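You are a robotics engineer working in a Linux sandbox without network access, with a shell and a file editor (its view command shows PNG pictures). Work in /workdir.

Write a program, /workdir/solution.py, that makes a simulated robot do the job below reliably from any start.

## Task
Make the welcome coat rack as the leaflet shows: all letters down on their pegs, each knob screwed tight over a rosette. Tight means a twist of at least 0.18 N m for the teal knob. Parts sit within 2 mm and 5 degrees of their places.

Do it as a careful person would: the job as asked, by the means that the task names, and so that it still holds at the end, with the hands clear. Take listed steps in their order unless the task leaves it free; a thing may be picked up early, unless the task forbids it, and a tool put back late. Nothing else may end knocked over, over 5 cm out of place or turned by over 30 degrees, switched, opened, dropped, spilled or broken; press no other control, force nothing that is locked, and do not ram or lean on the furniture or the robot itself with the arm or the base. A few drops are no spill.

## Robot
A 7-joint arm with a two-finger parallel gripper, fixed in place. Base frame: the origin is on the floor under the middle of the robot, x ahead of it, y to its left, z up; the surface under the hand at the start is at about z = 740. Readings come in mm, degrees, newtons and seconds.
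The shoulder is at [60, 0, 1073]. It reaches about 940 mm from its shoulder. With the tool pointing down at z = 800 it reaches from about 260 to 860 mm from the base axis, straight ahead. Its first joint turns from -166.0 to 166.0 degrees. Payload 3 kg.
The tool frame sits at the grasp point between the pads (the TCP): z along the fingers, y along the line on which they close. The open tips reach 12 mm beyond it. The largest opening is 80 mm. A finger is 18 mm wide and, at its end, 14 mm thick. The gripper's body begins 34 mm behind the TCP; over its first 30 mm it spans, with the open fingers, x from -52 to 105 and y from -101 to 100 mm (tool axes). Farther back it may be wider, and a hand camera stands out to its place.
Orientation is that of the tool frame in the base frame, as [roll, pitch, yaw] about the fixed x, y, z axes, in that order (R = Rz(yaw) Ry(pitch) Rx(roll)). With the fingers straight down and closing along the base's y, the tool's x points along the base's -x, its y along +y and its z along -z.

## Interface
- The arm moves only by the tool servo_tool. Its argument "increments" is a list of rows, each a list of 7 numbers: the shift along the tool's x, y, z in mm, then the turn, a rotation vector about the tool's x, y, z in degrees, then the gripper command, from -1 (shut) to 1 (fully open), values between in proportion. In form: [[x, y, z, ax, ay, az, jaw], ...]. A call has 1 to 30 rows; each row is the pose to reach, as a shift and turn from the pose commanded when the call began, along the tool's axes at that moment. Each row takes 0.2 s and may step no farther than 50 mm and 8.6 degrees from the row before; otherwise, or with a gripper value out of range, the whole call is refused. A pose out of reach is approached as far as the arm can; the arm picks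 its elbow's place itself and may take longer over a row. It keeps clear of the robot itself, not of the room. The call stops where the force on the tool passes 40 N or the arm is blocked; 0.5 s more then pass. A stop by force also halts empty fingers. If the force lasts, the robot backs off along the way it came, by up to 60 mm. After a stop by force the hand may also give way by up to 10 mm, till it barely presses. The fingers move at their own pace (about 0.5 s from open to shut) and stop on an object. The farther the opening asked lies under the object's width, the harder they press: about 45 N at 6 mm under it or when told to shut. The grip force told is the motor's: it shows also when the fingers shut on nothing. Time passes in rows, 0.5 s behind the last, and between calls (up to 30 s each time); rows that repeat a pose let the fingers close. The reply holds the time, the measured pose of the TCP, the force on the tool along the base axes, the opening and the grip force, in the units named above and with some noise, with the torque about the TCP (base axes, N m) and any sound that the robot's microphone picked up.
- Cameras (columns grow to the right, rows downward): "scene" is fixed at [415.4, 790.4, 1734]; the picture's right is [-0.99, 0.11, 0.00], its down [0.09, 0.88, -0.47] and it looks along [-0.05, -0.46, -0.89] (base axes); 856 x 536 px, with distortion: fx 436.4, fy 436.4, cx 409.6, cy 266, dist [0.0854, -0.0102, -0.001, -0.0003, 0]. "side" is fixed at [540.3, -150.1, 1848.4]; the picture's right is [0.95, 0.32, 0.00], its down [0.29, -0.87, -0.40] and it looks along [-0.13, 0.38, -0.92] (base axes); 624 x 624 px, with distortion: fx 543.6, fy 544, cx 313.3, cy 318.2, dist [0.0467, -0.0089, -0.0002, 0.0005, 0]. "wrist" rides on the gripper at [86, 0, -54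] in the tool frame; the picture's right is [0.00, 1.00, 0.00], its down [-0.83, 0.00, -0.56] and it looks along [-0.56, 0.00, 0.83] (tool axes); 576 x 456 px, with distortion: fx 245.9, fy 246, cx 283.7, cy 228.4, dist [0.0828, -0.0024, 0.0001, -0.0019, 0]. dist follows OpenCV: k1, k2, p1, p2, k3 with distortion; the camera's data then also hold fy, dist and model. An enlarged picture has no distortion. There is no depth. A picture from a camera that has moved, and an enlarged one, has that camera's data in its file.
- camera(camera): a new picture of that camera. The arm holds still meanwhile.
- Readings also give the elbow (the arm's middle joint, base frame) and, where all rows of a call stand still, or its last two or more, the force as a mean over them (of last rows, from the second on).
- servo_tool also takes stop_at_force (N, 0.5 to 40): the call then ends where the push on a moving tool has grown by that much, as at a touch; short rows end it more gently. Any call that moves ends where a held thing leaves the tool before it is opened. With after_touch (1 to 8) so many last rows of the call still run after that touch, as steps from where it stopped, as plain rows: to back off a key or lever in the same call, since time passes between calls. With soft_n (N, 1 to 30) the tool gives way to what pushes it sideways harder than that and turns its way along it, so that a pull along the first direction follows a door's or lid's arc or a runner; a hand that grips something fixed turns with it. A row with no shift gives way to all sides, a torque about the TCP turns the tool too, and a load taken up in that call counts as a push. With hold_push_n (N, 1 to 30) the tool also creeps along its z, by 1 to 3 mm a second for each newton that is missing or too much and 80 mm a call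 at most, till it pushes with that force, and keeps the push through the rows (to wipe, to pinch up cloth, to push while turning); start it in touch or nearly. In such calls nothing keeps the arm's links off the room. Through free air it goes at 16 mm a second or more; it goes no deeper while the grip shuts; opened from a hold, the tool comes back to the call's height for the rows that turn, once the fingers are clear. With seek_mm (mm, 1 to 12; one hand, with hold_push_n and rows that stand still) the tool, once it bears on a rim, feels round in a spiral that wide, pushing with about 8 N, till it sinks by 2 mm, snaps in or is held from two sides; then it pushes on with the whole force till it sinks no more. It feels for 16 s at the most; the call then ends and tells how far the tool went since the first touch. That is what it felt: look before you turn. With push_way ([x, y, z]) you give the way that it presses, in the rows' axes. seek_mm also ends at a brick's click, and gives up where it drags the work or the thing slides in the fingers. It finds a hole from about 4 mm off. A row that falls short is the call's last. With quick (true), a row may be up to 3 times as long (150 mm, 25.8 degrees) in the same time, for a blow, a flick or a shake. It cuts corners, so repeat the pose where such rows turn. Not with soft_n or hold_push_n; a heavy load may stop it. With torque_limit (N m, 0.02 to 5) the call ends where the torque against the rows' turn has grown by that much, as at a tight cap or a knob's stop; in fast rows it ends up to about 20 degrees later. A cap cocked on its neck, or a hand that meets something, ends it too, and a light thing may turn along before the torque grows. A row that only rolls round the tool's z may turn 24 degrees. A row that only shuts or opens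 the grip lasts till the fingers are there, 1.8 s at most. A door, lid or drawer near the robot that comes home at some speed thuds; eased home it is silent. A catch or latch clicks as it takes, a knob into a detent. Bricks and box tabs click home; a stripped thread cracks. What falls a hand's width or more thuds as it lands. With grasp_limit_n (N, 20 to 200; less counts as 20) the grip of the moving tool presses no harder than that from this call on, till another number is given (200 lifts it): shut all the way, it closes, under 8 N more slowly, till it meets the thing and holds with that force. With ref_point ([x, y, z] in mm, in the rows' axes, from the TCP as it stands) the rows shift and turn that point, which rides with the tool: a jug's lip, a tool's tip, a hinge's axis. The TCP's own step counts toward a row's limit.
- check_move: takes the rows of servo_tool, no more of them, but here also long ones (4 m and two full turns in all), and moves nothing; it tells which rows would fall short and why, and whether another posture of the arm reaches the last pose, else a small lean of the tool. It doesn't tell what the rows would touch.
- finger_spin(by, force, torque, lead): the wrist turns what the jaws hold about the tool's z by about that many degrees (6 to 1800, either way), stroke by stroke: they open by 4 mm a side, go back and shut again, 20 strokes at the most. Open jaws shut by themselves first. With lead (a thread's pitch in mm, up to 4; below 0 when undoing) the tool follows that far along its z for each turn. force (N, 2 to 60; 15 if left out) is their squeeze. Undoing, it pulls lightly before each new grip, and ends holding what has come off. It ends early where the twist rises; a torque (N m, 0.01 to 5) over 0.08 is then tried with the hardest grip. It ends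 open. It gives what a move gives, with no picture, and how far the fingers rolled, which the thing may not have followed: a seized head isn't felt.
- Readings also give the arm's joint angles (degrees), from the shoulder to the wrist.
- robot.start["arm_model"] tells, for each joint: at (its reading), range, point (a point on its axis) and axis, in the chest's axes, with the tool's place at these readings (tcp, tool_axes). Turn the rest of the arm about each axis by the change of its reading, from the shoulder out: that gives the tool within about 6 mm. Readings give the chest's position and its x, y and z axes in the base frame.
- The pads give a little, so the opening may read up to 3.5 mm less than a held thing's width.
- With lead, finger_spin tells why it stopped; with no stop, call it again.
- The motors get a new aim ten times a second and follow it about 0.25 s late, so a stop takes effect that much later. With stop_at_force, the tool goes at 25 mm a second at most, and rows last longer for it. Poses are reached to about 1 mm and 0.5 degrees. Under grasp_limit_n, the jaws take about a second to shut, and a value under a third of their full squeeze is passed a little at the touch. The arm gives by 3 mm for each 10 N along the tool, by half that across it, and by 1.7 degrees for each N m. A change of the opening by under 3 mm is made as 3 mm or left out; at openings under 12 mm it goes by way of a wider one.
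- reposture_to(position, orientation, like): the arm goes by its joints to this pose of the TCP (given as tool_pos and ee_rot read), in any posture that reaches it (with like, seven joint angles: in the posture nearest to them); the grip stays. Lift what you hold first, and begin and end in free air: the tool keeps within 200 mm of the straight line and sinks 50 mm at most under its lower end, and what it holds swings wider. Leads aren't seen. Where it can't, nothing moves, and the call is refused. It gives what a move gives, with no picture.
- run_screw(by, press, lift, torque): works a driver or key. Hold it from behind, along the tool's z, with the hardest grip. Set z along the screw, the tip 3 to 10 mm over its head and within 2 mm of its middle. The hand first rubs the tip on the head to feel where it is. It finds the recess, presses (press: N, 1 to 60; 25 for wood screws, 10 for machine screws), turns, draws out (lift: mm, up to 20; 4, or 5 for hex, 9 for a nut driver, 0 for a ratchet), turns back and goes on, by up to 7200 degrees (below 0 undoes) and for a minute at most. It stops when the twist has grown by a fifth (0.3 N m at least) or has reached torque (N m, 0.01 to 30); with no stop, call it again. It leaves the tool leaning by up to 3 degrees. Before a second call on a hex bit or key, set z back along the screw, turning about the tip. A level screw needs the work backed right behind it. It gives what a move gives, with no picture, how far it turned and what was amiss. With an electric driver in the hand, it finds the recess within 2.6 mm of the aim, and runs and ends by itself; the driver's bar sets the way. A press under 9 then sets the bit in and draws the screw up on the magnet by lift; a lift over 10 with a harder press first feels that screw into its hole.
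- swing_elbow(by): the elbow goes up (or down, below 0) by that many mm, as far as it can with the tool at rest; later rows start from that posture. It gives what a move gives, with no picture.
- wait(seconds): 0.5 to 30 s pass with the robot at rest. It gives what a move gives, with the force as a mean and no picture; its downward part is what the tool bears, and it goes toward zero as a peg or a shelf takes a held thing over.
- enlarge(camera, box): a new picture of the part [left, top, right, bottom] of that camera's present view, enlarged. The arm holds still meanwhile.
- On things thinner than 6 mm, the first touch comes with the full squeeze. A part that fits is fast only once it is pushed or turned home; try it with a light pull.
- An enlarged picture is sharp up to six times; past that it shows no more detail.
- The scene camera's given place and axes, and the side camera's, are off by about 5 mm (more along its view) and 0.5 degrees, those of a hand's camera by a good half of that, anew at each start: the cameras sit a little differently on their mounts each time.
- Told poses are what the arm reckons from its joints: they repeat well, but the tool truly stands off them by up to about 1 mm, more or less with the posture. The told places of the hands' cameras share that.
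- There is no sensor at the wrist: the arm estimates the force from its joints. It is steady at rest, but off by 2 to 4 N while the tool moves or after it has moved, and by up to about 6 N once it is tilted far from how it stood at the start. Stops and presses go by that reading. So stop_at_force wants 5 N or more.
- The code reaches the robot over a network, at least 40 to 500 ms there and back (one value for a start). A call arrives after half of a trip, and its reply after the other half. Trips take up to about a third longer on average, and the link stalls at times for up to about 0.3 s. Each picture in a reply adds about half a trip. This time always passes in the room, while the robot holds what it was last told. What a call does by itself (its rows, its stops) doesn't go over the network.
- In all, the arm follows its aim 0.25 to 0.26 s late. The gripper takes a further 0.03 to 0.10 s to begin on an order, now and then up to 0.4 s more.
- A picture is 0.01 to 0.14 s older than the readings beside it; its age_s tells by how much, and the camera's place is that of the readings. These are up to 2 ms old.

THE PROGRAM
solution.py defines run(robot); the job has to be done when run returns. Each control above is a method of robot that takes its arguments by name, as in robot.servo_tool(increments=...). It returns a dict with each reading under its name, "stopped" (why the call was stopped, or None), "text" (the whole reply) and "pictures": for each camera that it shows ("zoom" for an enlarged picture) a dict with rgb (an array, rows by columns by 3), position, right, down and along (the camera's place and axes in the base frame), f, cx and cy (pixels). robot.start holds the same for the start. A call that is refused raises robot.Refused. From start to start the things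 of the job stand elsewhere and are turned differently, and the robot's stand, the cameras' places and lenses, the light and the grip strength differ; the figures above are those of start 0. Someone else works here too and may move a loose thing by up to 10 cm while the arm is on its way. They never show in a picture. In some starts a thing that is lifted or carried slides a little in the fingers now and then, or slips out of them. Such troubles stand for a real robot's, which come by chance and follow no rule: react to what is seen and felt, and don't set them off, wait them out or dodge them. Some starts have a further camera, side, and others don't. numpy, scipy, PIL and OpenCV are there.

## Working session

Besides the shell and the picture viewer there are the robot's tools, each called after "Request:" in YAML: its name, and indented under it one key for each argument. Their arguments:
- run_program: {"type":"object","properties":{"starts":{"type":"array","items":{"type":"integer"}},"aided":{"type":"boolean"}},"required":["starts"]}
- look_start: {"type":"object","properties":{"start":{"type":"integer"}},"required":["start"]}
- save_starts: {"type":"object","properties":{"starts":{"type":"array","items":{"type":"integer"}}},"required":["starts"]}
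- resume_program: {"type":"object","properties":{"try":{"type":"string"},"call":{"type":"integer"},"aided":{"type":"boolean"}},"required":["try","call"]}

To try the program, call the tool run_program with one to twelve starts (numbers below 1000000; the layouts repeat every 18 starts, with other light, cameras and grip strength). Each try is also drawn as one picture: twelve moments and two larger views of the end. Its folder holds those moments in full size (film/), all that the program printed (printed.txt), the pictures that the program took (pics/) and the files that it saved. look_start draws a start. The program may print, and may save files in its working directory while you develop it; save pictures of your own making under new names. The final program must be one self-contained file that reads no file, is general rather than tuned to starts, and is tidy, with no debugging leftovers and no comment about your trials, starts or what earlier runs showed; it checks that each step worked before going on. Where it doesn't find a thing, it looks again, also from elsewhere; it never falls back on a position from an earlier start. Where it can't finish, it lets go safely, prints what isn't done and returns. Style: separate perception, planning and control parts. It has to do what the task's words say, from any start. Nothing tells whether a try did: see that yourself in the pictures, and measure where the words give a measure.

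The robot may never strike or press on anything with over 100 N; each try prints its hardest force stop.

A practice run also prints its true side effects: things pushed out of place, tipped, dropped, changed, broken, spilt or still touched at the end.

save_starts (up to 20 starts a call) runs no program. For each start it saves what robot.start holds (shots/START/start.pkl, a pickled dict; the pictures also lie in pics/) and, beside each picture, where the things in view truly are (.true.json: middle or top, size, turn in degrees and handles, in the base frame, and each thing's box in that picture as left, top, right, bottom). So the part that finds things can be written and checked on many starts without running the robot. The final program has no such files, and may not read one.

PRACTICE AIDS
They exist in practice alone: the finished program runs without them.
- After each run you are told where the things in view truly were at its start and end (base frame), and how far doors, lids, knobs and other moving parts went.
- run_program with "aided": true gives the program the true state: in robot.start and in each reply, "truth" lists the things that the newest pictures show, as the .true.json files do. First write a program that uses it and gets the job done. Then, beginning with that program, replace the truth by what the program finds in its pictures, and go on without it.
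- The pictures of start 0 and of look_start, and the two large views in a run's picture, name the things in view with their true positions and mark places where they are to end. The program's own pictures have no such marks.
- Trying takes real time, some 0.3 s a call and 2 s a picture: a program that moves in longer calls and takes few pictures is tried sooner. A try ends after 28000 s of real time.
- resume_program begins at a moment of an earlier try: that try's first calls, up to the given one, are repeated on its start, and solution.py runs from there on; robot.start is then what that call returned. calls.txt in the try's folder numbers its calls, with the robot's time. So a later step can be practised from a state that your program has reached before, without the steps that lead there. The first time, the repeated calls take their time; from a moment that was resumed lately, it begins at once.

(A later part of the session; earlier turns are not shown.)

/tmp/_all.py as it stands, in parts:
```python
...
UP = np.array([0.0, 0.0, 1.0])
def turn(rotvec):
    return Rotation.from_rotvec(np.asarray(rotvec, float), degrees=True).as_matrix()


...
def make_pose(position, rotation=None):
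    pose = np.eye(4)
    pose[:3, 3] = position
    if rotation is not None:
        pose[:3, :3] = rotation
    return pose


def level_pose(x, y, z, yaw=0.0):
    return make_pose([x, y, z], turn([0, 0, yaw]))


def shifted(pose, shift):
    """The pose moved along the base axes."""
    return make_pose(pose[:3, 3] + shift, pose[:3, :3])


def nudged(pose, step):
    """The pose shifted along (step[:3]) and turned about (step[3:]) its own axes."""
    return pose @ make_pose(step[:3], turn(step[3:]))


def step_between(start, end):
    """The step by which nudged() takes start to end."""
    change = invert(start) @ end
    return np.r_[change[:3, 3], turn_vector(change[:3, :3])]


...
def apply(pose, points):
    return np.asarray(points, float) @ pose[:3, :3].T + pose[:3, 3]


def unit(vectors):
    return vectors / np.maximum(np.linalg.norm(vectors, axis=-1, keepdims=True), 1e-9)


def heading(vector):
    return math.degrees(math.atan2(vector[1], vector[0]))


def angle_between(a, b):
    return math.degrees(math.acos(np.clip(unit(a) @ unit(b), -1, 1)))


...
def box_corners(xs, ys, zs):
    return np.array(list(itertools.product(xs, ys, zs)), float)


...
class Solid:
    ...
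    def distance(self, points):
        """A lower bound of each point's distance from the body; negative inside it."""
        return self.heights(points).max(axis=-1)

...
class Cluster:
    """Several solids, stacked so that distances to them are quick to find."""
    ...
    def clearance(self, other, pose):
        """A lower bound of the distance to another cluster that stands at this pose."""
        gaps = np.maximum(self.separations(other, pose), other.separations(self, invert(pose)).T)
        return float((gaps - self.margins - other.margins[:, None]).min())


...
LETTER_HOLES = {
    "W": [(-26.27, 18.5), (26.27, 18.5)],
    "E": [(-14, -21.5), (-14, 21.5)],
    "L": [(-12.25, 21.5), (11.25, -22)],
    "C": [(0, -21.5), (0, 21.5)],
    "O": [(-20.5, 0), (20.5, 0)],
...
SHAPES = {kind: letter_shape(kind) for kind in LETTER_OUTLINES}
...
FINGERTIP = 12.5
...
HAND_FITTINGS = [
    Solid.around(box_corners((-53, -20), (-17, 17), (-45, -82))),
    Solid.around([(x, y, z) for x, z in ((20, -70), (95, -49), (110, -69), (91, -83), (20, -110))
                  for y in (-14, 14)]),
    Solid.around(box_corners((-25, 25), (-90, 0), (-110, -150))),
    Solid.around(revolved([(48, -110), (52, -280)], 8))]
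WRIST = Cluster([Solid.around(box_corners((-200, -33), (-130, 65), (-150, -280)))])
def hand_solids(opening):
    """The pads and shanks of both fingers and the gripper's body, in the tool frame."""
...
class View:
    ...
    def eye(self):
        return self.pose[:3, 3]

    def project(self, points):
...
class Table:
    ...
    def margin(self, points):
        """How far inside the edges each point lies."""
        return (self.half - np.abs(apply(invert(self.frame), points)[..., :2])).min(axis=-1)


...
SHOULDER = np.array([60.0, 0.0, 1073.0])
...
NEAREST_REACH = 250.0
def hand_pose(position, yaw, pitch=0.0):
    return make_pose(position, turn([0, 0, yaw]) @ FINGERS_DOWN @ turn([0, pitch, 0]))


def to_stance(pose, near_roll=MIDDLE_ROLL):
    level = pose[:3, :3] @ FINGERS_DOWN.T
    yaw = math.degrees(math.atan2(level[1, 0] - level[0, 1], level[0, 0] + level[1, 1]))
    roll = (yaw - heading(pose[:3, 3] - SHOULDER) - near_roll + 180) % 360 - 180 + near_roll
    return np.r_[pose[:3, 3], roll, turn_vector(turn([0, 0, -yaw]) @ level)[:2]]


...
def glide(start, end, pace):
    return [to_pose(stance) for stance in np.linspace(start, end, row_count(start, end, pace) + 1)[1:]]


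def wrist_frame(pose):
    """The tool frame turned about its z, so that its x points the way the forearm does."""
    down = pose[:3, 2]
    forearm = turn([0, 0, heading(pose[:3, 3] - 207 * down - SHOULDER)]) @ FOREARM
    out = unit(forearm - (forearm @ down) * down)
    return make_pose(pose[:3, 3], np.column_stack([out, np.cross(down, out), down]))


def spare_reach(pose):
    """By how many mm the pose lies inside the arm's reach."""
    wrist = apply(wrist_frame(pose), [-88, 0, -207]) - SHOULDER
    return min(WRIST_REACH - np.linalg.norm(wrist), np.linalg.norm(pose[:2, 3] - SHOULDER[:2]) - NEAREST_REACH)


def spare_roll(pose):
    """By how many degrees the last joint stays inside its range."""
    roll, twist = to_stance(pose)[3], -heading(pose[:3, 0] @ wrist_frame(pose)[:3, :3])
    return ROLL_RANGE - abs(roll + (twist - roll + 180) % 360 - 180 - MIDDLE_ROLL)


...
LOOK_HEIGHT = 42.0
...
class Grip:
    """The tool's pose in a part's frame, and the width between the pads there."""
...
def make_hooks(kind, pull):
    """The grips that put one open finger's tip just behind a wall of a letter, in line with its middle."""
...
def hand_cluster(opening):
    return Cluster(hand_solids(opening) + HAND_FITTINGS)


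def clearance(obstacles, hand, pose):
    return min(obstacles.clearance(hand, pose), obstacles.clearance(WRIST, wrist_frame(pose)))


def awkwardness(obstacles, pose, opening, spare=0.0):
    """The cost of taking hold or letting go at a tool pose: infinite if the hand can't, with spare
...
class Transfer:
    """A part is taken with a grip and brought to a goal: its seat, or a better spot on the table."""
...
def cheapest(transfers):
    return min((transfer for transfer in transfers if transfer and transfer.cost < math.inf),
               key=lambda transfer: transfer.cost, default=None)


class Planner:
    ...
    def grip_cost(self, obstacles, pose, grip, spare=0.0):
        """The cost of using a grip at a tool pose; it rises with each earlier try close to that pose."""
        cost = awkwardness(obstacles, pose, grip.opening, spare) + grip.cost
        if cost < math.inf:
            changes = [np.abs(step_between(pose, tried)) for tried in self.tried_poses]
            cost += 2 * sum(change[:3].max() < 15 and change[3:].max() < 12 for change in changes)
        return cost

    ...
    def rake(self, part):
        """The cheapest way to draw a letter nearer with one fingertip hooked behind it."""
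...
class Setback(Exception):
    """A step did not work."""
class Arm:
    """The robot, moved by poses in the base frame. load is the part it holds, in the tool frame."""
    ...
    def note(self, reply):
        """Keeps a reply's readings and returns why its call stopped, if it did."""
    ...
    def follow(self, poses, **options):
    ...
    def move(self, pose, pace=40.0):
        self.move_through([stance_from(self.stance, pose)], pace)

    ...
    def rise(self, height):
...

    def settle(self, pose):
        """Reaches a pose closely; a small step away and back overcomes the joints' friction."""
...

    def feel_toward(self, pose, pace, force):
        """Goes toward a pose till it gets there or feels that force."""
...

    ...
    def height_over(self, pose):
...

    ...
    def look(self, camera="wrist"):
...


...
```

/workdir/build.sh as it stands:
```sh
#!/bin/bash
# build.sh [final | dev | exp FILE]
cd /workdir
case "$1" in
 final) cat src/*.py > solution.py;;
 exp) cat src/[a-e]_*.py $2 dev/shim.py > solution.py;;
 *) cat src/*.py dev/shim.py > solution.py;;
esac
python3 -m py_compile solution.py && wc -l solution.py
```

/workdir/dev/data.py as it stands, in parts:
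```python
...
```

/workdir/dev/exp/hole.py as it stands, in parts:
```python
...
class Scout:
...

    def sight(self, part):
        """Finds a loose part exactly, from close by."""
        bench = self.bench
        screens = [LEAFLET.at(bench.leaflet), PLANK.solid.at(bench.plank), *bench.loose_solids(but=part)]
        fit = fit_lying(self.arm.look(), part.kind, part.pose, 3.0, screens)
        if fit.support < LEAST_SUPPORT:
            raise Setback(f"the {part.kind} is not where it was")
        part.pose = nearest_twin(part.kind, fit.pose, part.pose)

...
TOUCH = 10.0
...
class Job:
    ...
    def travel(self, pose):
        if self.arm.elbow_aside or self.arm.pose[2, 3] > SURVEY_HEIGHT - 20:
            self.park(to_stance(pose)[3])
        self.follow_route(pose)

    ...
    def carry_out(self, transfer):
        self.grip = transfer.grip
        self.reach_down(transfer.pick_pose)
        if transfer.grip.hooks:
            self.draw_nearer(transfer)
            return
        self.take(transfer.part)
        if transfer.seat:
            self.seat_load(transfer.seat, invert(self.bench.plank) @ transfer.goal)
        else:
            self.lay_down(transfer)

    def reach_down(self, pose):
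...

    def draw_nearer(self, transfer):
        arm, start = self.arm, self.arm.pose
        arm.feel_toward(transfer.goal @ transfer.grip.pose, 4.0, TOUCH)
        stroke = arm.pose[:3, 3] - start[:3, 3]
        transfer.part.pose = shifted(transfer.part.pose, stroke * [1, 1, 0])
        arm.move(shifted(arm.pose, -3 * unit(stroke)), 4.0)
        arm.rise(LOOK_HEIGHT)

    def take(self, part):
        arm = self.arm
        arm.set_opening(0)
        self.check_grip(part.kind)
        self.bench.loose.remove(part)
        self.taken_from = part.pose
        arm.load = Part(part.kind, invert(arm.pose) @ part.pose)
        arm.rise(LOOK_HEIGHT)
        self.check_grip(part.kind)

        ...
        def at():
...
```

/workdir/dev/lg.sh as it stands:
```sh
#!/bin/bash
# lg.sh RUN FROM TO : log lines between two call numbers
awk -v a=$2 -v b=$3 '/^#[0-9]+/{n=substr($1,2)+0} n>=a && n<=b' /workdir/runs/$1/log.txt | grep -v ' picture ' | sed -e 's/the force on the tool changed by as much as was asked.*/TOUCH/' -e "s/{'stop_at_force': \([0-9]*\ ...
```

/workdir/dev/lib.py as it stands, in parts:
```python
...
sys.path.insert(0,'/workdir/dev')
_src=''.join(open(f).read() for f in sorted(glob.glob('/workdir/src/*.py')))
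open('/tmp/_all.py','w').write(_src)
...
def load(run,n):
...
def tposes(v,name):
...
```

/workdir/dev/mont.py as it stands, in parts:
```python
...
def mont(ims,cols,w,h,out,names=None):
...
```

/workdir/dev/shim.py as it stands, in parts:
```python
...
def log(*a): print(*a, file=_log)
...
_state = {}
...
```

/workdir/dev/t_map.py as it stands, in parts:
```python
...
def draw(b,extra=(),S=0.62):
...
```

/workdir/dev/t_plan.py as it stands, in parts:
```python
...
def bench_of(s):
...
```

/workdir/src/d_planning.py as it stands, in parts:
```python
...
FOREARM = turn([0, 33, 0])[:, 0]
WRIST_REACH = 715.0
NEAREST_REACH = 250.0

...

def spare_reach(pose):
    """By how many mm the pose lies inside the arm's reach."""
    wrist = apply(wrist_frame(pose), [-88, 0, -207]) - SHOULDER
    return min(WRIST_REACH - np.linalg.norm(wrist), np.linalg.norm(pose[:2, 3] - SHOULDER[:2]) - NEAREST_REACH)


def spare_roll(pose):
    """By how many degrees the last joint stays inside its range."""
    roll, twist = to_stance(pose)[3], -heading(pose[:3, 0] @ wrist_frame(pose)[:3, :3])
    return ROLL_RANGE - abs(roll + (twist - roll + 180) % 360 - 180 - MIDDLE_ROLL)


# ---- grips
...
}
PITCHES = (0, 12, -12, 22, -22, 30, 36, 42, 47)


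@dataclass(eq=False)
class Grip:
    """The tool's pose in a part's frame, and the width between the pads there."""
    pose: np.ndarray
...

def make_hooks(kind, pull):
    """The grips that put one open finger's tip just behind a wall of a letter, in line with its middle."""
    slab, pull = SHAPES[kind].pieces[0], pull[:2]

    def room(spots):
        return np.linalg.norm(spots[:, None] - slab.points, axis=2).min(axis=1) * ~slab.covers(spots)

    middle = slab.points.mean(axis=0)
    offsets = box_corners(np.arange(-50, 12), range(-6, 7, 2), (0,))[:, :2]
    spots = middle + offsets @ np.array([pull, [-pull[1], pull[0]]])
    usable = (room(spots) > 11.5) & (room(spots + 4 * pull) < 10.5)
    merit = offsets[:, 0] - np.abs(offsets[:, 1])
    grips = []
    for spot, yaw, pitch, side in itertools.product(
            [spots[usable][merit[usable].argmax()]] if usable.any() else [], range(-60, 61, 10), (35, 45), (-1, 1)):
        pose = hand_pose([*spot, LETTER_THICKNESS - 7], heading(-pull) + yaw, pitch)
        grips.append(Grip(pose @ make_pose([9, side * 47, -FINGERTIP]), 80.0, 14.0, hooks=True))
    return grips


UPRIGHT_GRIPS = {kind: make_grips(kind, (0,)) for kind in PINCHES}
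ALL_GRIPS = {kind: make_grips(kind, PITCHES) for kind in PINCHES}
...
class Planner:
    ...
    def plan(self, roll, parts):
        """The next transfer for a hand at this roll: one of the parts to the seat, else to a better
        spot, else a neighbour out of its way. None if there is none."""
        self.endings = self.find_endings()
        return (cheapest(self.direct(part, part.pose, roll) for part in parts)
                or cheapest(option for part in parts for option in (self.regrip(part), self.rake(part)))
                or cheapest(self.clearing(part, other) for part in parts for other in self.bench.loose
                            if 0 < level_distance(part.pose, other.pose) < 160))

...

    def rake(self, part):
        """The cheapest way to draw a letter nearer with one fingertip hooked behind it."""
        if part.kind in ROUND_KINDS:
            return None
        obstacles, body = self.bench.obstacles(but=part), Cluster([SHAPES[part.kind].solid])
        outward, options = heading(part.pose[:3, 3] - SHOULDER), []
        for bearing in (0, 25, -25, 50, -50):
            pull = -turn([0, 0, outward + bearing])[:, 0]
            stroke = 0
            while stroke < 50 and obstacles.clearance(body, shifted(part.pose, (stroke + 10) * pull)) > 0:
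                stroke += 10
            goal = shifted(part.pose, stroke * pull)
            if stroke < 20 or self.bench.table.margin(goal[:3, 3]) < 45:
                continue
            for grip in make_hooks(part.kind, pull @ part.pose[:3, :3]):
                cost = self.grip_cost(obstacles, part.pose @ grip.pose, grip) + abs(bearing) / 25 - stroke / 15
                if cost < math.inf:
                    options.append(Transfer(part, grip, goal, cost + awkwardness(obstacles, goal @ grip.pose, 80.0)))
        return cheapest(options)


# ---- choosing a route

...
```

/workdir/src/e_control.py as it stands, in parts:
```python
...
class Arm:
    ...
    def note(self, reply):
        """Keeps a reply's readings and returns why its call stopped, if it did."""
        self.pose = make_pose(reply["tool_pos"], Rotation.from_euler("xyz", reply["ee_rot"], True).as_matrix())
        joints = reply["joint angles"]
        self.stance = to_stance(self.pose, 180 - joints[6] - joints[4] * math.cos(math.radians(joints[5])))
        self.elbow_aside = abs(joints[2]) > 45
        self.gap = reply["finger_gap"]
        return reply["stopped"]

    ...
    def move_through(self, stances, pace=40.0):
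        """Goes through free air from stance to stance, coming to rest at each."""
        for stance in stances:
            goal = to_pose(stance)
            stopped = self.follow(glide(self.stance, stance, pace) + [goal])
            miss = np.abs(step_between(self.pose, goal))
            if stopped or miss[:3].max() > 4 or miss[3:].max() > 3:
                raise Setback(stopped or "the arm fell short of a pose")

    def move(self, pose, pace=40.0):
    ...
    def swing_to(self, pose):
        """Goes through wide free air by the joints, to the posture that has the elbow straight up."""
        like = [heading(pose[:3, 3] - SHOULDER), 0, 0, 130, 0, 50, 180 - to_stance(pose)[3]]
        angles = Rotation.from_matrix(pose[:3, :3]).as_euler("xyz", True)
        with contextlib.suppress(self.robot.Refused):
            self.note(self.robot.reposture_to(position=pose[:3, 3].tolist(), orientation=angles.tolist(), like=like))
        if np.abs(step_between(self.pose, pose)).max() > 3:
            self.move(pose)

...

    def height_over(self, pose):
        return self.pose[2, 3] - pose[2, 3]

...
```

```bash
cd /workdir && for s in 1 16; do echo == $s; grep -A3 'BEFORE\|DEPTH\|AFTER\|SB\|SETBACK' runs/016_start$s/log.txt | grep 'BEFORE\|DEPTH\|AFTER\|SB\|SETBACK\|stop_at' | sed -e 's/the force on the tool changed by as much as was asked.*/TOUCH/' | cut -c1-200; done
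```

```text
== 1
BEFORE ('wooden o letter', [334.0, 332.0, 748.0], 134.0) aim [289.09 385.59 781.64]
DEPTH -0.23868275097174774
#36 t72.3 servo n17 {'stop_at_force': 20} [247.9, 360.7, 780.7] [-165.3, -35.3, 30.7] F [1.7, 0.5, 4.2] gap 79.9 j [-19, 46, 62, 154, -150, 41, -44]
AFTER ('wooden o letter', [295.0, 308.0, 748.0], 136.0) pull [-41.4 -24.3  -0. ]
BEFORE ('wooden e letter', [153.0, 504.0, 748.0], -74.0) aim [ 81.04 522.51 782.94]
DEPTH -1.1353654896352054
#53 t98.3 servo n17 {'stop_at_force': 20} [56.7, 481.4, 779.8] [-159.6, -44.7, 59.3] F [-0.1, 1.1, 1.5] gap 79.9 j [12, 58, 60, 144, -162, 45, -48]
AFTER ('wooden e letter', [142.0, 471.0, 748.0], -72.0) pull [-24.36 -41.36  -0.  ]
BEFORE ('wooden m letter', [126.0, 589.0, 748.0], -39.0) aim [ 42.96 592.43 778.71]
DEPTH -0.5067235492248301
#70 t125.3 servo n17 {'stop_at_force': 20} [37.3, 545.3, 777.7] [170.8, 25.4, -96.1] F [-0.5, 2.8, 5.1] gap 79.9 j [72, 35, 21, 139, 12, -18, -12]
AFTER ('wooden m letter', [120.0, 545.0, 748.0], -35.0) pull [ -5.36 -47.7   -0.  ]
BEFORE ('wooden e letter', [398.0, 786.0, 748.0], -85.0) aim [335.76 826.34 781.7 ]
#79 t140.3 servo n11 {'stop_at_force': 6} [335.7, 826.9, 781.0] [-165.5, -35.3, 47.4] F [1.3, 0.1, 2.2] gap 79.9 j [57, 80, 25, 50, -48, 19, -137] stopped in row 11: TOUCH
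DEPTH -0.6951195334602289
#81 t144.3 servo n17 {'stop_at_force': 20} [303.3, 792.9, 780.9] [-165.6, -35.6, 47.7] F [1.8, 1.8, 5.4] gap 79.8 j [58, 68, 16, 69, -55, 9, -121]
AFTER ('wooden e letter', [369.0, 754.0, 748.0], -82.0) pull [-32.92 -34.93  -0.  ]
== 16
BEFORE ('wooden e letter', [193.0, 536.0, 748.0], 147.0) aim [171.5  568.34 782.54]
DEPTH -0.9388288657697785
#38 t73.1 servo n17 {'stop_at_force': 20} [165.0, 558.9, 781.6] [-165.5, -34.8, 56.4] F [2.2, 1.2, 2.9] gap 79.9 j [76, 38, 3, 137, 0, -33, -163] out of reach, approached as far as the arm can: row 6 
AFTER ('wooden e letter', [186.0, 527.0, 748.0], 147.0) pull [-26.75 -39.85  -0.  ]
SB the arm fell short of a pose
SB the arm fell short of a pose
BEFORE ('wooden e letter', [422.0, 760.0, 748.0], 9.0) aim [365.68 809.29 782.6 ]
#50 t87.8 servo n11 {'stop_at_force': 6} [365.3, 809.5, 781.6] [-165.7, -35.2, 44.5] F [-0.1, -0.5, 2.8] gap 79.9 j [78, 75, -12, 57, 25, 13, -174] stopped in row 10: TOUCH
DEPTH -0.9985113861736181
#52 t91.9 servo n17 {'stop_at_force': 20} [331.1, 774.8, 779.3] [-164.8, -35.3, 44.5] F [0.2, 1.5, -0.6] gap 79.9 j [78, 65, -6, 76, 26, 2, -178]
AFTER ('wooden e letter', [427.0, 755.0, 748.0], 11.0) pull [-34.25 -33.63  -0.  ]
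```

```bash
cd /workdir && dev/lg.sh 016_start16 40 55 200; cd dev && python3 - <<'EOF'
from lib import *
ims=[]
for run,ns in (('016_start1',(80,82)),('016_start16',(51,53))):
    for n in ns:
        v=load(run,n); im=cv2.resize(v.rgb[:,:,::-1],None,fx=3,fy=3,interpolation=cv2.INTER_CUBIC)
        p=v.project(apply(v.tool,[[0,47,5],[0,-47,5]])); 
        for P in tposes(v,'e letter'):
            c=v.project(P[None,:3,3])[0]
            if np.linalg.norm(P[:2,3]-v.tool[:2,3])<130: cc=c
        x,y=(cc*3).astype(int); ims.append(im[max(y-250,0):y+250,max(x-300,0):x+300])
mont(ims,4,480,400,'/tmp/m.png')
EOF
```

```text
#40 t74.8 n5  [166.2 558.5 822.4] [-165.3 -34.7 56.2] F [1.0 -0.1 -0.4] gap 79.9 j [76 31 3 140 -1 -29 -162]
AFTER ('wooden e letter' [186.0 527.0 748.0] 147.0) pull [-26.75 -39.85  -0.  ]
#42 t76.0 n2  [165.9 558.7 825.6] [-165.3 -34.7 56.2] F [1.0 1.4 -1.1] gap 79.9 j [76 30 3 140 -1 -28 -162]
#43 t77.0 n5  [129.6 559.2 826.6] [-164.3 -36.9 58.7] F [2.3 -0.6 -0.5] gap 79.9 j [80 31 3 142 1 -33 -163] out of reach approached as far as the arm can: row 2 (row 2: joint 6 at its end (1 is at the
SB the arm fell short of a pose
#44 t78.7 n29  [107.1 573.0 827.2] [-169.1 -27.1 37.7] F [1.5 0.3 0.4] gap 79.9 j [122 33 -26 133 42 -7 -161] out of reach approached as far as the arm can: row 5 (row 5: the arm would meet the robot'
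SB the arm fell short of a pose
#45 t81.3 n10  [364.9 808.7 828.4] [-165.2 -35.0 44.5] F [-0.3 1.2 -1.4] gap 79.9 j [78 68 -12 63 27 14 -176]
#46 t82.3 n2  [365.9 810.0 824.6] [-164.8 -35.4 44.6] F [1.1 -0.2 0.7] gap 79.9 j [78 68 -12 62 27 13 -177]
   fit E 0.99/94 [-0.59  0.23 -0.03 -0.01  0.    0.3 ] at [422.44 760.52 741.13]
BEFORE ('wooden e letter' [422.0 760.0 748.0] 9.0) aim [365.68 809.29 782.6 ]
#48 t84.1 n5  [365.7 809.7 794.8] [-165.2 -35.0 44.9] F [1.1 -0.2 -0.1] gap 79.9 j [77 72 -11 58 26 13 -176]
#49 t85.1 n2  [365.8 809.2 787.5] [-164.8 -34.7 44.1] F [0.5 -0.4 0.9] gap 79.9 j [77 74 -11 58 26 13 -175]
#50 t87.8 n11 {'stop_at_force': 6} [365.3 809.5 781.6] [-165.7 -35.2 44.5] F [-0.1 -0.5 2.8] gap 79.9 j [78 75 -12 57 25 13 -174] stopped in row 10: TOUCH
DEPTH -0.9985113861736181
#52 t91.9 n17 f [331.1 774.8 779.3] [-164.8 -35.3 44.5] F [0.2 1.5 -0.6] gap 79.9 j [78 65 -6 76 26 2 -178]
#54 t93.7 n5  [331.7 775.3 821.4] [-164.9 -35.2 44.5] F [-1.1 0.4 0.4] gap 79.9 j [78 59 -7 80 25 4 -177]
AFTER ('wooden e letter' [427.0 755.0 748.0] 11.0) pull [-34.25 -33.63  -0.  ]
```

View /tmp/m.png

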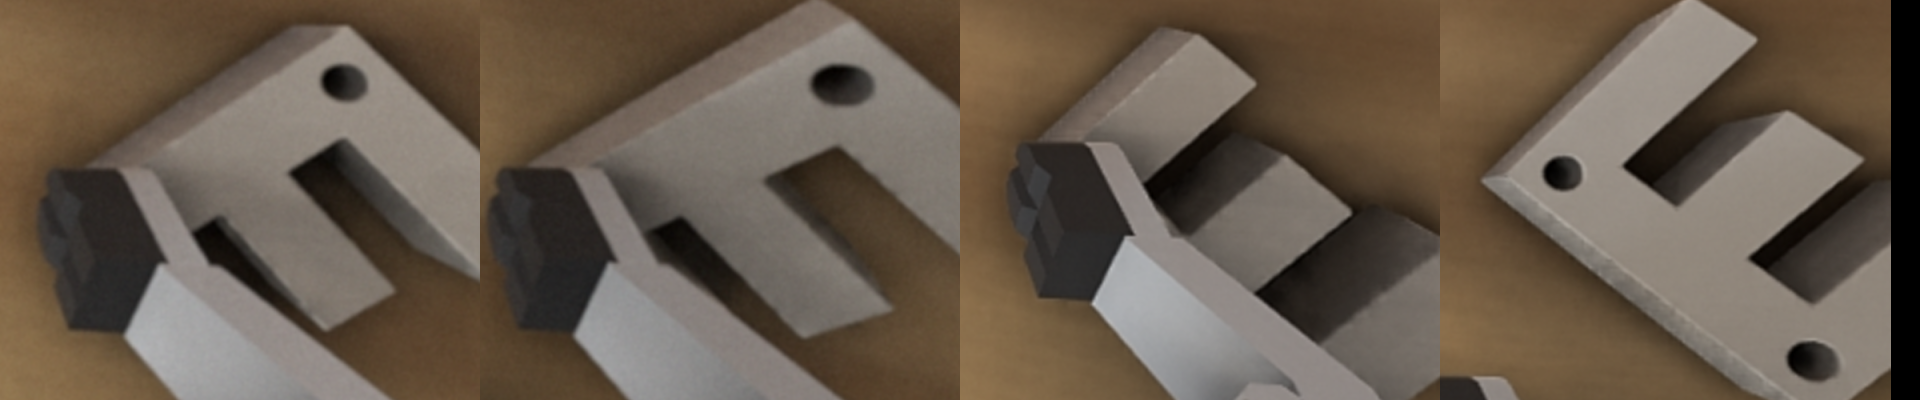

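```bash
cd /workdir && cat > dev/exp/hole2.py <<'EOF'
def tip_pose(spot,yaw,pitch,lean,opening=80):
    R=hand_pose([0,0,0],yaw,pitch)@make_pose([0,0,0],turn([lean,0,0]))
    h=opening/2; C=box_corners((-9,9),(-h-14,-h,h,h+14),(FINGERTIP,)); P=apply(R,C); k=P[:,2].argmin()
    return shifted(R,spot-P[k])
def tr(robot,p):
    c=[t for t in robot.truth or [] if 'letter' in t['name']]
    t=min(c,key=lambda t:np.linalg.norm(np.array(t['centre'][:2])-p[:2])) if c else None
    return t and (t['centre'],t['yaw'])
def run(robot):
    a=Arm.__new__(Arm); a.robot=robot; a.opening=80.0; a.load=None; a.note(robot.start); a.mount=np.eye(4); _state['arm']=a
    P=level_pose(422.44,760.52,741.1,9.2); out=heading(P[:3,3]-SHOULDER)
    for xy,press,n in (((-14,21.5),0.5,3),((-4.5,9),1.0,5)):
        T=tip_pose(apply(P,[*xy,15]),out+340,35,15); pull=-turn([0,0,out+340])[:,0]
        a.move(shifted(T,12*UP),8); a.settle(shifted(T,5*UP)); a.feel_toward(shifted(T,-9*UP),1.2,6); log('DEPTH',a.height_over(T))
        S=shifted(a.pose,-press*UP)
        for i in range(n):
            a.follow([shifted(S,(i*6+k*2)*pull) for k in range(1,4)],stop_at_force=20); a.look(); log('  at',(i+1)*6,tr(robot,P[:3,3]))
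        a.rise(20); a.look(); t=tr(robot,P[:3,3]); log('AFTER',t); P=level_pose(*t[0][:2],741.1,t[1])
EOF
./build.sh exp dev/exp/hole2.py
```

```text
1345 solution.py
```

Request:
resume_program:
  try: "016_start16"
  call: 46
  aided: true

```text
start 16: the program crashed; ended at 113 s after 31 calls; force stops 0; side effects: none; picture: runs/017_start16/film.png
truly, at the start (base frame, mm): blue plank middle [470.0, 374.0, 761.0], turned -40.0 degrees; wooden w letter middle [287.0, 633.0, 748.0], turned 122.0 degrees; wooden e letter middle [193.0, 536.0, 748.0], turned 147.0 degrees; wooden l letter middle [99.0, 565.0, 748.0], turned 89.0 degrees; wooden c letter middle [231.0, 732.0, 748.0], turned -9.0 degrees; wooden o letter middle [46.0, 631.0, 748.0], turned -37.0 degrees; wooden m letter middle [285.0, 808.0, 748.0], turned -127.0 degrees; wooden e letter middle [422.0, 760.0, 748.0], turned 9.0 degrees; gilt rosette middle [677.0, -8.0, 745.0], turned -19.0 degrees; gilt rosette middle [660.0, 84.0, 745.0], turned 120.0 degrees; gilt rosette middle [808.0, 258.0, 745.0], turned -146.0 degrees; teal knob middle [456.0, 163.0, 758.0], turned 174.0 degrees; teal knob middle [775.0, 339.0, 758.0], turned 3.0 degrees; teal knob middle [767.0, 101.0, 758.0], turned 51.0 degrees
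truly, at the end (base frame, mm): blue plank middle [470.0, 374.0, 761.0], turned -40.0 degrees; wooden w letter middle [287.0, 633.0, 748.0], turned 122.0 degrees; wooden e letter middle [186.0, 527.0, 748.0], turned 147.0 degrees; wooden l letter middle [99.0, 565.0, 748.0], turned 89.0 degrees; wooden c letter middle [231.0, 732.0, 748.0], turned -9.0 degrees; wooden o letter middle [46.0, 631.0, 748.0], turned -37.0 degrees; wooden m letter middle [285.0, 808.0, 748.0], turned -127.0 degrees; wooden e letter middle [396.0, 728.0, 748.0], turned 10.0 degrees; gilt rosette middle [677.0, -8.0, 745.0], turned -19.0 degrees; gilt rosette middle [660.0, 84.0, 745.0], turned 120.0 degrees; gilt rosette middle [808.0, 258.0, 745.0], turned -146.0 degrees; teal knob middle [456.0, 163.0, 758.0], turned 174.0 degrees; teal knob middle [775.0, 339.0, 758.0], turned 3.0 degrees; teal knob middle [767.0, 101.0, 758.0], turned 51.0 degrees; coat rack leaflet middle [609.0, 549.0, 873.0], turned -47.0 degrees
Traceback (most recent call last):
  File "solution.py", line 1345, in run
    _run(_Spy(robot))
    ~~~~^^^^^^^^^^^^^
  File "solution.py", line 1286, in run
    a.rise(20); a.look(); t=tr(robot,P[:3,3]); log('AFTER',t); P=level_pose(*t[0][:2],741.1,t[1])
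    ~~~~~~^^^^
  File "solution.py", line 1232, in rise
    self.move(shifted(self.pose, height * UP), 12.0)
    ~~~~~~~~~^^^^^^^^^^^^^^^^^^^^^^^^^^^^^^^^^^^^^^^
  File "solution.py", line 1220, in move
    self.move_through([stance_from(self.stance, pose)], pace)
    ~~~~~~~~~~~~~~~~~^^^^^^^^^^^^^^^^^^^^^^^^^^^^^^^^^^^^^^^^
  File "solution.py", line 1217, in move_through
    raise Setback(stopped or "the arm fell short of a pose")
<run_path>.Setback: the arm fell short of a pose
```

```bash
cd /workdir && dev/lg.sh 017_start16 0 55 150
```

```text
#1 t83.9 n5  [365.6 809.5 794.7] [-165.2 -35.0 44.8] F [1.4 -0.1 0.1] gap 79.9 j [77 72 -11 58 26 13 -176]
#2 t84.9 n2  [365.7 808.8 787.6] [-164.8 -34.7 44.1] F [0.4 -0.2 1.9] gap 79.9 j [77 73 -11 58 26 13 -175]
#3 t86.1 n3  [365.8 809.0 787.6] [-165.2 -35.0 44.8] F [-1.0 0.6 0.7] gap 79.9 j [77 74 -11 58 26 13 -175]
#4 t87.3 n3  [365.8 809.1 787.5] [-165.2 -35.0 44.8] F [0.0 -0.1 -0.3] gap 79.9 j [77 74 -11 58 26 13 -175]
#5 t88.6 n3  [364.5 809.2 787.3] [-164.8 -35.4 44.1] F [0.4 0.4 1.5] gap 79.9 j [77 73 -11 58 26 12 -175]
#6 t91.1 n13 {'stop_at_force': 6} [365.5 809.4 782.1] [-165.2 -34.9 44.7] F [-1.6 0.4 1.4] gap 79.9 j [77 74 -11 57 25 13 -175] stopped in row 9: TOUC
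DEPTH -0.5013454620315088
#7 t92.3 n3 f [360.9 805.6 782.2] [-165.3 -35.0 44.8] F [0.4 2.9 1.6] gap 79.9 j [77 73 -10 60 25 11 -175]
  at 6 ([419.0 757.0 752.0] 9.0)
#9 t93.7 n3 f [356.5 801.1 782.4] [-165.1 -34.9 44.9] F [-0.5 3.3 4.1] gap 79.7 j [77 71 -9 62 25 10 -176]
  at 12 ([415.0 754.0 755.0] 10.0)
#11 t95.1 n3 f [352.4 796.8 781.8] [-165.0 -34.8 44.5] F [-0.7 3.5 3.5] gap 79.7 j [77 70 -9 65 26 9 -176]
  at 18 ([412.0 750.0 759.0] 9.0)
#13 t96.5 n3  [353.5 795.9 799.8] [-164.7 -34.5 44.2] F [1.2 -0.1 0.5] gap 79.9 j [77 67 -9 67 25 9 -176]
AFTER ([419.0 751.0 748.0] 10.0)
#15 t98.0 n4  [373.2 789.1 794.1] [-165.3 -34.9 44.4] F [-1.1 -0.6 1.0] gap 79.9 j [75 68 -8 66 24 9 -177]
#16 t99.0 n2  [373.2 787.8 788.3] [-165.0 -35.2 44.7] F [0.0 0.2 0.6] gap 79.9 j [74 69 -6 66 24 8 -178]
#17 t100.2 n3  [373.5 789.1 787.8] [-164.8 -35.3 44.6] F [0.1 0.5 0.2] gap 79.9 j [74 69 -6 66 24 8 -178]
#18 t101.4 n3  [373.6 788.8 787.3] [-165.3 -34.9 44.4] F [0.3 -0.4 1.3] gap 79.9 j [75 69 -7 66 24 9 -177]
#19 t102.6 n3  [372.5 788.2 787.4] [-164.7 -34.9 44.4] F [0.3 0.2 -0.2] gap 79.9 j [74 69 -6 66 24 8 -178]
#20 t104.9 n13 {'stop_at_force': 6} [373.3 788.9 782.5] [-164.8 -35.0 44.5] F [1.0 0.0 0.9] gap 79.9 j [74 70 -6 65 24 8 -178] stopped in row 8: TOUCH
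DEPTH -0.1013454620315315
#21 t106.1 n3 f [369.2 784.7 782.4] [-164.9 -35.1 44.7] F [2.5 1.7 2.3] gap 79.9 j [74 68 -6 68 24 7 -178]
  at 6 ([415.0 746.0 748.0] 10.0)
#23 t107.5 n3 f [365.3 780.1 782.5] [-165.0 -35.2 44.8] F [1.2 0.6 4.8] gap 79.9 j [74 67 -5 70 24 5 -179]
  at 12 ([411.0 742.0 748.0] 10.0)
#25 t108.8 n3 f [360.8 776.6 782.2] [-165.1 -35.2 44.4] F [2.5 2.7 5.6] gap 79.9 j [75 66 -5 72 24 4 -178]
  at 18 ([407.0 738.0 748.0] 9.0)
#27 t110.2 n3 f [356.3 772.9 782.4] [-164.8 -35.1 44.6] F [3.1 1.2 6.0] gap 79.9 j [74 65 -4 74 24 3 -179]
  at 24 ([402.0 735.0 748.0] 10.0)
#29 t111.5 n3 f [351.7 767.8 782.3] [-164.9 -35.2 44.7] F [2.3 4.4 5.6] gap 79.9 j [74 64 -4 76 24 2 -179]
  at 30 ([398.0 730.0 748.0] 10.0)
#31 t112.9 n3  [351.1 766.3 797.3] [-164.3 -34.6 44.1] F [0.3 -0.6 -1.2] gap 79.9 j [74 62 -3 78 23 3 -179]
```

```bash
cd /workdir && cat > dev/ed.py <<'EOF'
def sub(path, old, new):
    s=open(path).read(); assert s.count(old)==1,(path,old,s.count(old)); open(path,'w').write(s.replace(old,new))
def between(path, a, b, new):
    s=open(path).read(); assert s.count(a)==1,(a,s.count(a)); i=s.index(a); j=s.index(b,i+1); open(path,'w').write(s[:i]+new+s[j:])
A,B,C,D,E,F=['/workdir/src/'+n+'.py' for n in 'a_geometry b_shapes c_perception d_planning e_control f_job'.split()]
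EOF
cd dev && python3 - <<'EOF'
from ed import *
sub(D,'''WRIST_REACH = 715.0
''','''UPPER_ARM_LENGTH, FOREARM_LENGTH = 326.6, 392.8
WRIST_REACH = 715.0
''')
between(D,'def spare_reach(pose):','def spare_roll','''def spare_reach(pose):
    """By how many mm the pose lies inside the arm's reach. Close by, the wrist's bend limits the tilt."""
    wrist = apply(wrist_frame(pose), [-88, 0, -207]) - SHOULDER
    stretch = np.linalg.norm(wrist)
    kink = (FOREARM_LENGTH ** 2 + stretch ** 2 - UPPER_ARM_LENGTH ** 2) / (2 * FOREARM_LENGTH * stretch)
    forearm_dip = angle_between(wrist, UP) - 78 + math.degrees(math.acos(min(kink, 1.0)))
    tool_dip = math.degrees(math.atan2(-pose[2, 2], pose[:2, 2] @ unit(wrist[:2])))
    return min(WRIST_REACH - stretch, np.linalg.norm(pose[:2, 3] - SHOULDER[:2]) - NEAREST_REACH,
               4 * (tool_dip - forearm_dip + 25))


''')
between(D,'def make_hooks(kind, pull):','UPRIGHT_GRIPS =','''def make_hooks(kind, pull):
    """The grips that set the lowest corner of one open fingertip in a hollow, to drag the part along
    pull. The part has to reach well ahead of the hollow, or it would tip."""
    solid, grips = SHAPES[kind].solid, []
    top = solid.corners[:, 2].max()
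    spots = [spot for spot in HOLLOWS[kind] if solid.distance([*spot, top / 2] + 14 * pull) < 0]
    for spot, yaw, pitch, lean in itertools.product(spots, (-20, -10, 0, 10, 20), (27, 35, 43), (-15, -8, 8, 15)):
        pose = nudged(hand_pose([*spot, top - 1], heading(-pull) + yaw, pitch), [0, 0, 0, lean, 0, 0])
        corner = np.array([-9, math.copysign(54, lean), FINGERTIP])
        grips.append(Grip(pose @ make_pose(-corner), 80.0, 12 + pitch / 16 + abs(yaw) / 20, hooks=True))
    return grips


''')
sub(D,'''PITCHES = (0, 12, -12, 22, -22, 30, 36, 42, 47)
''','''PITCHES = (0, 12, -12, 22, -22, 30, 36, 42, 47)

# Where a fingertip's corner catches in a part's top: in its holes, and in the slots of the E.
HOLLOWS = {**LETTER_HOLES, "rosette": [(0, 0)], "knob": []}
HOLLOWS["E"] = LETTER_HOLES["E"] + list(itertools.product((-3, 3, 9), (-11, 11)))
''')
between(D,'    def rake(self, part):','# ---- choosing a route','''    def drag(self, part):
        """The cheapest way to draw a part nearer with a fingertip."""
        obstacles, body = self.bench.obstacles(but=part), Cluster([SHAPES[part.kind].solid])
        outward, options = heading(part.pose[:3, 3] - SHOULDER), []
        for bearing in range(-45, 46, 15):
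            pull = -turn([0, 0, outward + bearing])[:, 0]
            stroke = 0
            while stroke < 60 and obstacles.clearance(body, shifted(part.pose, (stroke + 10) * pull)) > 0:
                stroke += 10
            goal = shifted(part.pose, stroke * pull)
            if stroke < 20 or self.bench.table.margin(goal[:3, 3]) < 45:
                continue
            for grip in make_hooks(part.kind, pull @ part.pose[:3, :3]):
                cost = self.grip_cost(obstacles, part.pose @ grip.pose, grip) + abs(bearing) / 25 - stroke / 15
                if cost < math.inf:
                    options.append(Transfer(part, grip, goal, cost + awkwardness(obstacles, goal @ grip.pose, 80.0)))
        return cheapest(options)


''')
sub(D,'self.rake(part)','self.drag(part)')
sub(E,'self.elbow_aside = abs(joints[2]) > 45','self.wound_up = abs(joints[2]) > 45 or abs(joints[4]) > 90')
sub(F,'self.arm.elbow_aside','self.arm.wound_up')
sub(E,'''            stopped = self.follow(glide(self.stance, stance, pace) + [goal])
            miss = np.abs(step_between(self.pose, goal))
            if stopped or miss[:3].max() > 4 or miss[3:].max() > 3:
                raise Setback(stopped or "the arm fell short of a pose")
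''','''            for _ in range(2):
                if stopped := self.follow(glide(self.stance, stance, pace) + [goal]):
                    raise Setback(stopped)
                if self.is_at(goal):
                    break
            else:
                raise Setback("the arm fell short of a pose")
''')
sub(E,'''        if np.abs(step_between(self.pose, pose)).max() > 3:
''','''        if not self.is_at(pose):
''')
sub(E,'''    def height_over(self, pose):''','''    def is_at(self, pose):
        return np.abs(step_between(self.pose, pose)).max() < 3

    def height_over(self, pose):''')
sub(F,'''        self.reach_down(transfer.pick_pose)
        if transfer.grip.hooks:
            self.draw_nearer(transfer)
            return
''','''        if transfer.grip.hooks:
            self.draw_nearer(transfer)
            return
        self.reach_down(transfer.pick_pose)
''')
between(F,'    def draw_nearer(self, transfer):','    def take(self','''    def draw_nearer(self, transfer):
        """Presses a fingertip's corner lightly into a hollow of the part, and drags it along."""
        arm, part, hook = self.arm, transfer.part, transfer.pick_pose
        self.reach_down(shifted(hook, 6 * UP))
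        arm.settle(shifted(hook, 6 * UP))
        arm.feel_toward(shifted(hook, -7 * UP), 1.2, 0.6 * TOUCH)
        start, stroke = shifted(arm.pose, -1.5 * UP), transfer.goal[:3, 3] - part.pose[:3, 3]
        arm.follow([shifted(start, share * stroke) for share in np.linspace(0, 1, 20)], stop_at_force=2 * TOUCH)
        part.pose = shifted(part.pose, (arm.pose - start)[:3, 3] * [1, 1, 0])
        arm.rise(LOOK_HEIGHT)
        self.scout.sight(part, 6.0)

''')
sub(F,'''    def sight(self, part):
''','''    def sight(self, part, doubt=3.0):
''')
sub(F,'part.pose, 3.0, screens)','part.pose, doubt, screens)')
EOF
time python3 t_plan.py 1 2 7 9 12 13 15 16 17
```

```text
1 10s W4 E2 L5 C3 O4 M3 <EHOOK p27 r338>336 R893>842 d60 c15> <E p22 r295>291 R817>787 d60 c6> E4 r3 r2 r2 k0 k0 k1 worst 5
2 7s W2 E3 <LHOOK p43 r338>338 R881>821 d60 c13> <L p-12 r116>117 R811>756 d60 c4> L3 C3 O4 <M p-12 r192>192 R831>771 d60 c5> M3 E3 r3 r2 r2 k0 k0 k0 worst 9
7 6s W3 E2 L3 C3 <O p30 r334>335 R864>775 d90 c9> O2 M4 E4 r2 r2 r2 k0 k0 k4 worst 6
9 7s W2 E2 L4 <C p36 r314>316 R877>796 d90 c13> C4 O2 M3 E4 r2 r2 <r p-12 r151>148 R871>820 d60 c4> r2 k0 k0 k0 worst 9
12 10s <W p30 r362>332 R905>843 d60 c8> W3 E2 L2 C3 O3 M3 [route 1 n4] <E p22 r310>306 R850>779 d90 c9> E3 r3 r2 r2 k0 k1 <k p-12 r121>119 R733>705 d35 c2> k0 worst 1
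13 8s [route 3 n3] <W p30 r308>338 R834>737 d90 c8> W5 E3 L5 <C p22 r302>303 R816>781 d35 c4> C2 O3 M3 E4 r2 r2 [route 0 n4] [route 3 n2] <r p36 r76>78 R842>792 d60 c9> r3 k0 k0 k0 worst 0
15 5s W4 E3 L3 <M p-12 r153>119 R782>707 d90 c5> !!C O3 M3 E4 r2 r2 r2 k0 k0 k0 worst 9
16 11s W4 E4 L4 C3 O3 <M p-22 r158>160 R834>785 d60 c4> M3 <EHOOK p27 r338>336 R892>840 d60 c14> <E p47 r301>299 R807>786 d35 c8> E2 r3 [route 4 n2] [route 4 n2] r4 r5 k0 k0 k5 worst 4
17 6s W3 E4 L3 C4 O2 M3 E4 r2 r2 [route 1 n2] <rHOOK p43 r321>320 R887>828 d60 c17> <r p-12 r146>145 R864>739 d125 c4> r2 k0 k0 k1 worst 1
real	1m8.728s
user	1m5.843s
sys	0m1.019s
```

```bash
cd /workdir/dev && cat > t_hook.py <<'EOF'
from t_map import *
ims=[]
for s,k in ((15,'C'),(1,'E'),(16,'E'),(2,'L'),(17,'rosette'),(13,'rosette')):
    b=bench_of(s); p=max((p for p in b.loose if p.kind==k),key=lambda p:np.linalg.norm(p.pose[:2,3]-SHOULDER[:2]))
    order='W E L C O M E rosette knob'.split(); i=order.index(k) if k!='E' else 6
    b.loose=[q for q in b.loose if q.kind in order[i:] and (q.kind!='E' or k!='E' or q is p)]; ob=b.obstacles(but=p); body=Cluster([SHAPES[k].solid]); out=heading(p.pose[:3,3]-SHOULDER); allr=[]
    for bearing in range(-45,46,15):
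        pull=-turn([0,0,out+bearing])[:,0]; rows=[]
        for g in make_hooks(k,pull@p.pose[:3,:3]):
            T=p.pose@g.pose; st=to_stance(T); r=(spare_reach(T),spare_roll(T),ob.clearance(hand_cluster(80.),T),ob.clearance(WRIST,wrist_frame(T)),clearance(ob,hand_cluster(80.),shifted(T,42*UP)),clearance(ob,hand_cluster(80.),shifted(T,30*pull)))
            rows.append((min(r),*r,st[3],-st[5],st[4])); allr.append((min(r),T))
        rows.sort(reverse=True)
        if rows and rows[0][0]>-8: print(s,bearing,[int(ob.clearance(body,shifted(p.pose,d*pull))) for d in (0,20,40)],[tuple(int(x) for x in r[1:]) for r in rows[:1]])
    T=max(allr,key=lambda x:x[0])[1]
    ims.append(draw(b,[x.at(T).corners for x in hand_solids(80)+HAND_FITTINGS]+[apply(wrist_frame(T),WRIST.corners)]))
mont(ims,3,600,430,'/tmp/m.png')
EOF
python3 t_hook.py
```

```text
15 -45 [32, 16, 6] [(-1, 110, -2, 21, -2, 6, 325, 43, -6)]
15 -30 [32, 14, -2] [(-5, 114, 2, 32, 2, 4, 319, 43, -6)]
15 -15 [32, 12, -6] [(-4, 105, 0, 18, 0, -6, 332, 43, -12)]
15 0 [32, 14, -4] [(-5, 3, 12, 22, 39, 12, 360, 43, 6)]
15 15 [32, 16, 1] [(-6, -7, 15, 37, 34, 3, 358, 43, 12)]
1 -45 [27, 35, 44] [(4, 96, 9, 5, 9, 7, 324, 35, 6)]
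1 -30 [27, 30, 34] [(2, 116, 14, 4, 14, 7, 319, 43, 6)]
1 -15 [27, 25, 23] [(4, 96, 9, 5, 9, 6, 324, 35, 6)]
1 0 [27, 20, 13] [(12, 67, 6, -3, 6, -3, 338, 35, 6)]
16 -45 [26, 34, 42] [(7, 130, 8, 17, 8, 20, 308, 43, 12)]
16 -30 [26, 29, 32] [(14, 125, 5, 7, 5, 9, 313, 43, 12)]
16 -15 [26, 24, 22] [(22, 55, 0, 2, 3, 1, 343, 35, 6)]
16 0 [26, 19, 12] [(4, 58, 6, 26, 6, -3, 338, 27, 7)]
2 -45 [47, 50, 59] [(9, 105, 15, 25, 39, 15, 332, 43, -12)]
2 -30 [47, 45, 52] [(11, 100, 15, 10, 39, 15, 337, 43, -12)]
2 -15 [47, 40, 42] [(9, 105, 15, 25, 39, 15, 332, 43, -12)]
2 0 [47, 35, 32] [(11, 100, 15, 10, 39, 15, 337, 43, -12)]
17 -45 [18, 38, 30] [(20, 113, 1, 40, 1, 0, 321, 43, -12)]
17 -30 [18, 36, 29] [(14, 116, 4, 39, 4, 0, 316, 43, -12)]
17 -15 [18, 33, 35] [(20, 113, 1, 40, 1, 13, 321, 43, -12)]
17 0 [18, 29, 39] [(18, 14, 0, 7, 0, 1, 359, 35, 6)]
17 15 [18, 24, 30] [(1, 28, -2, 40, -2, 5, 353, 27, 7)]
17 30 [18, 19, 19] [(22, -6, -5, 22, -5, -5, 369, 35, 6)]
13 30 [25, 29, 32] [(38, 36, 9, 50, 9, 14, 49, 43, -6)]
13 45 [25, 34, 42] [(31, 48, 13, 52, 13, 17, 61, 43, -12)]
```

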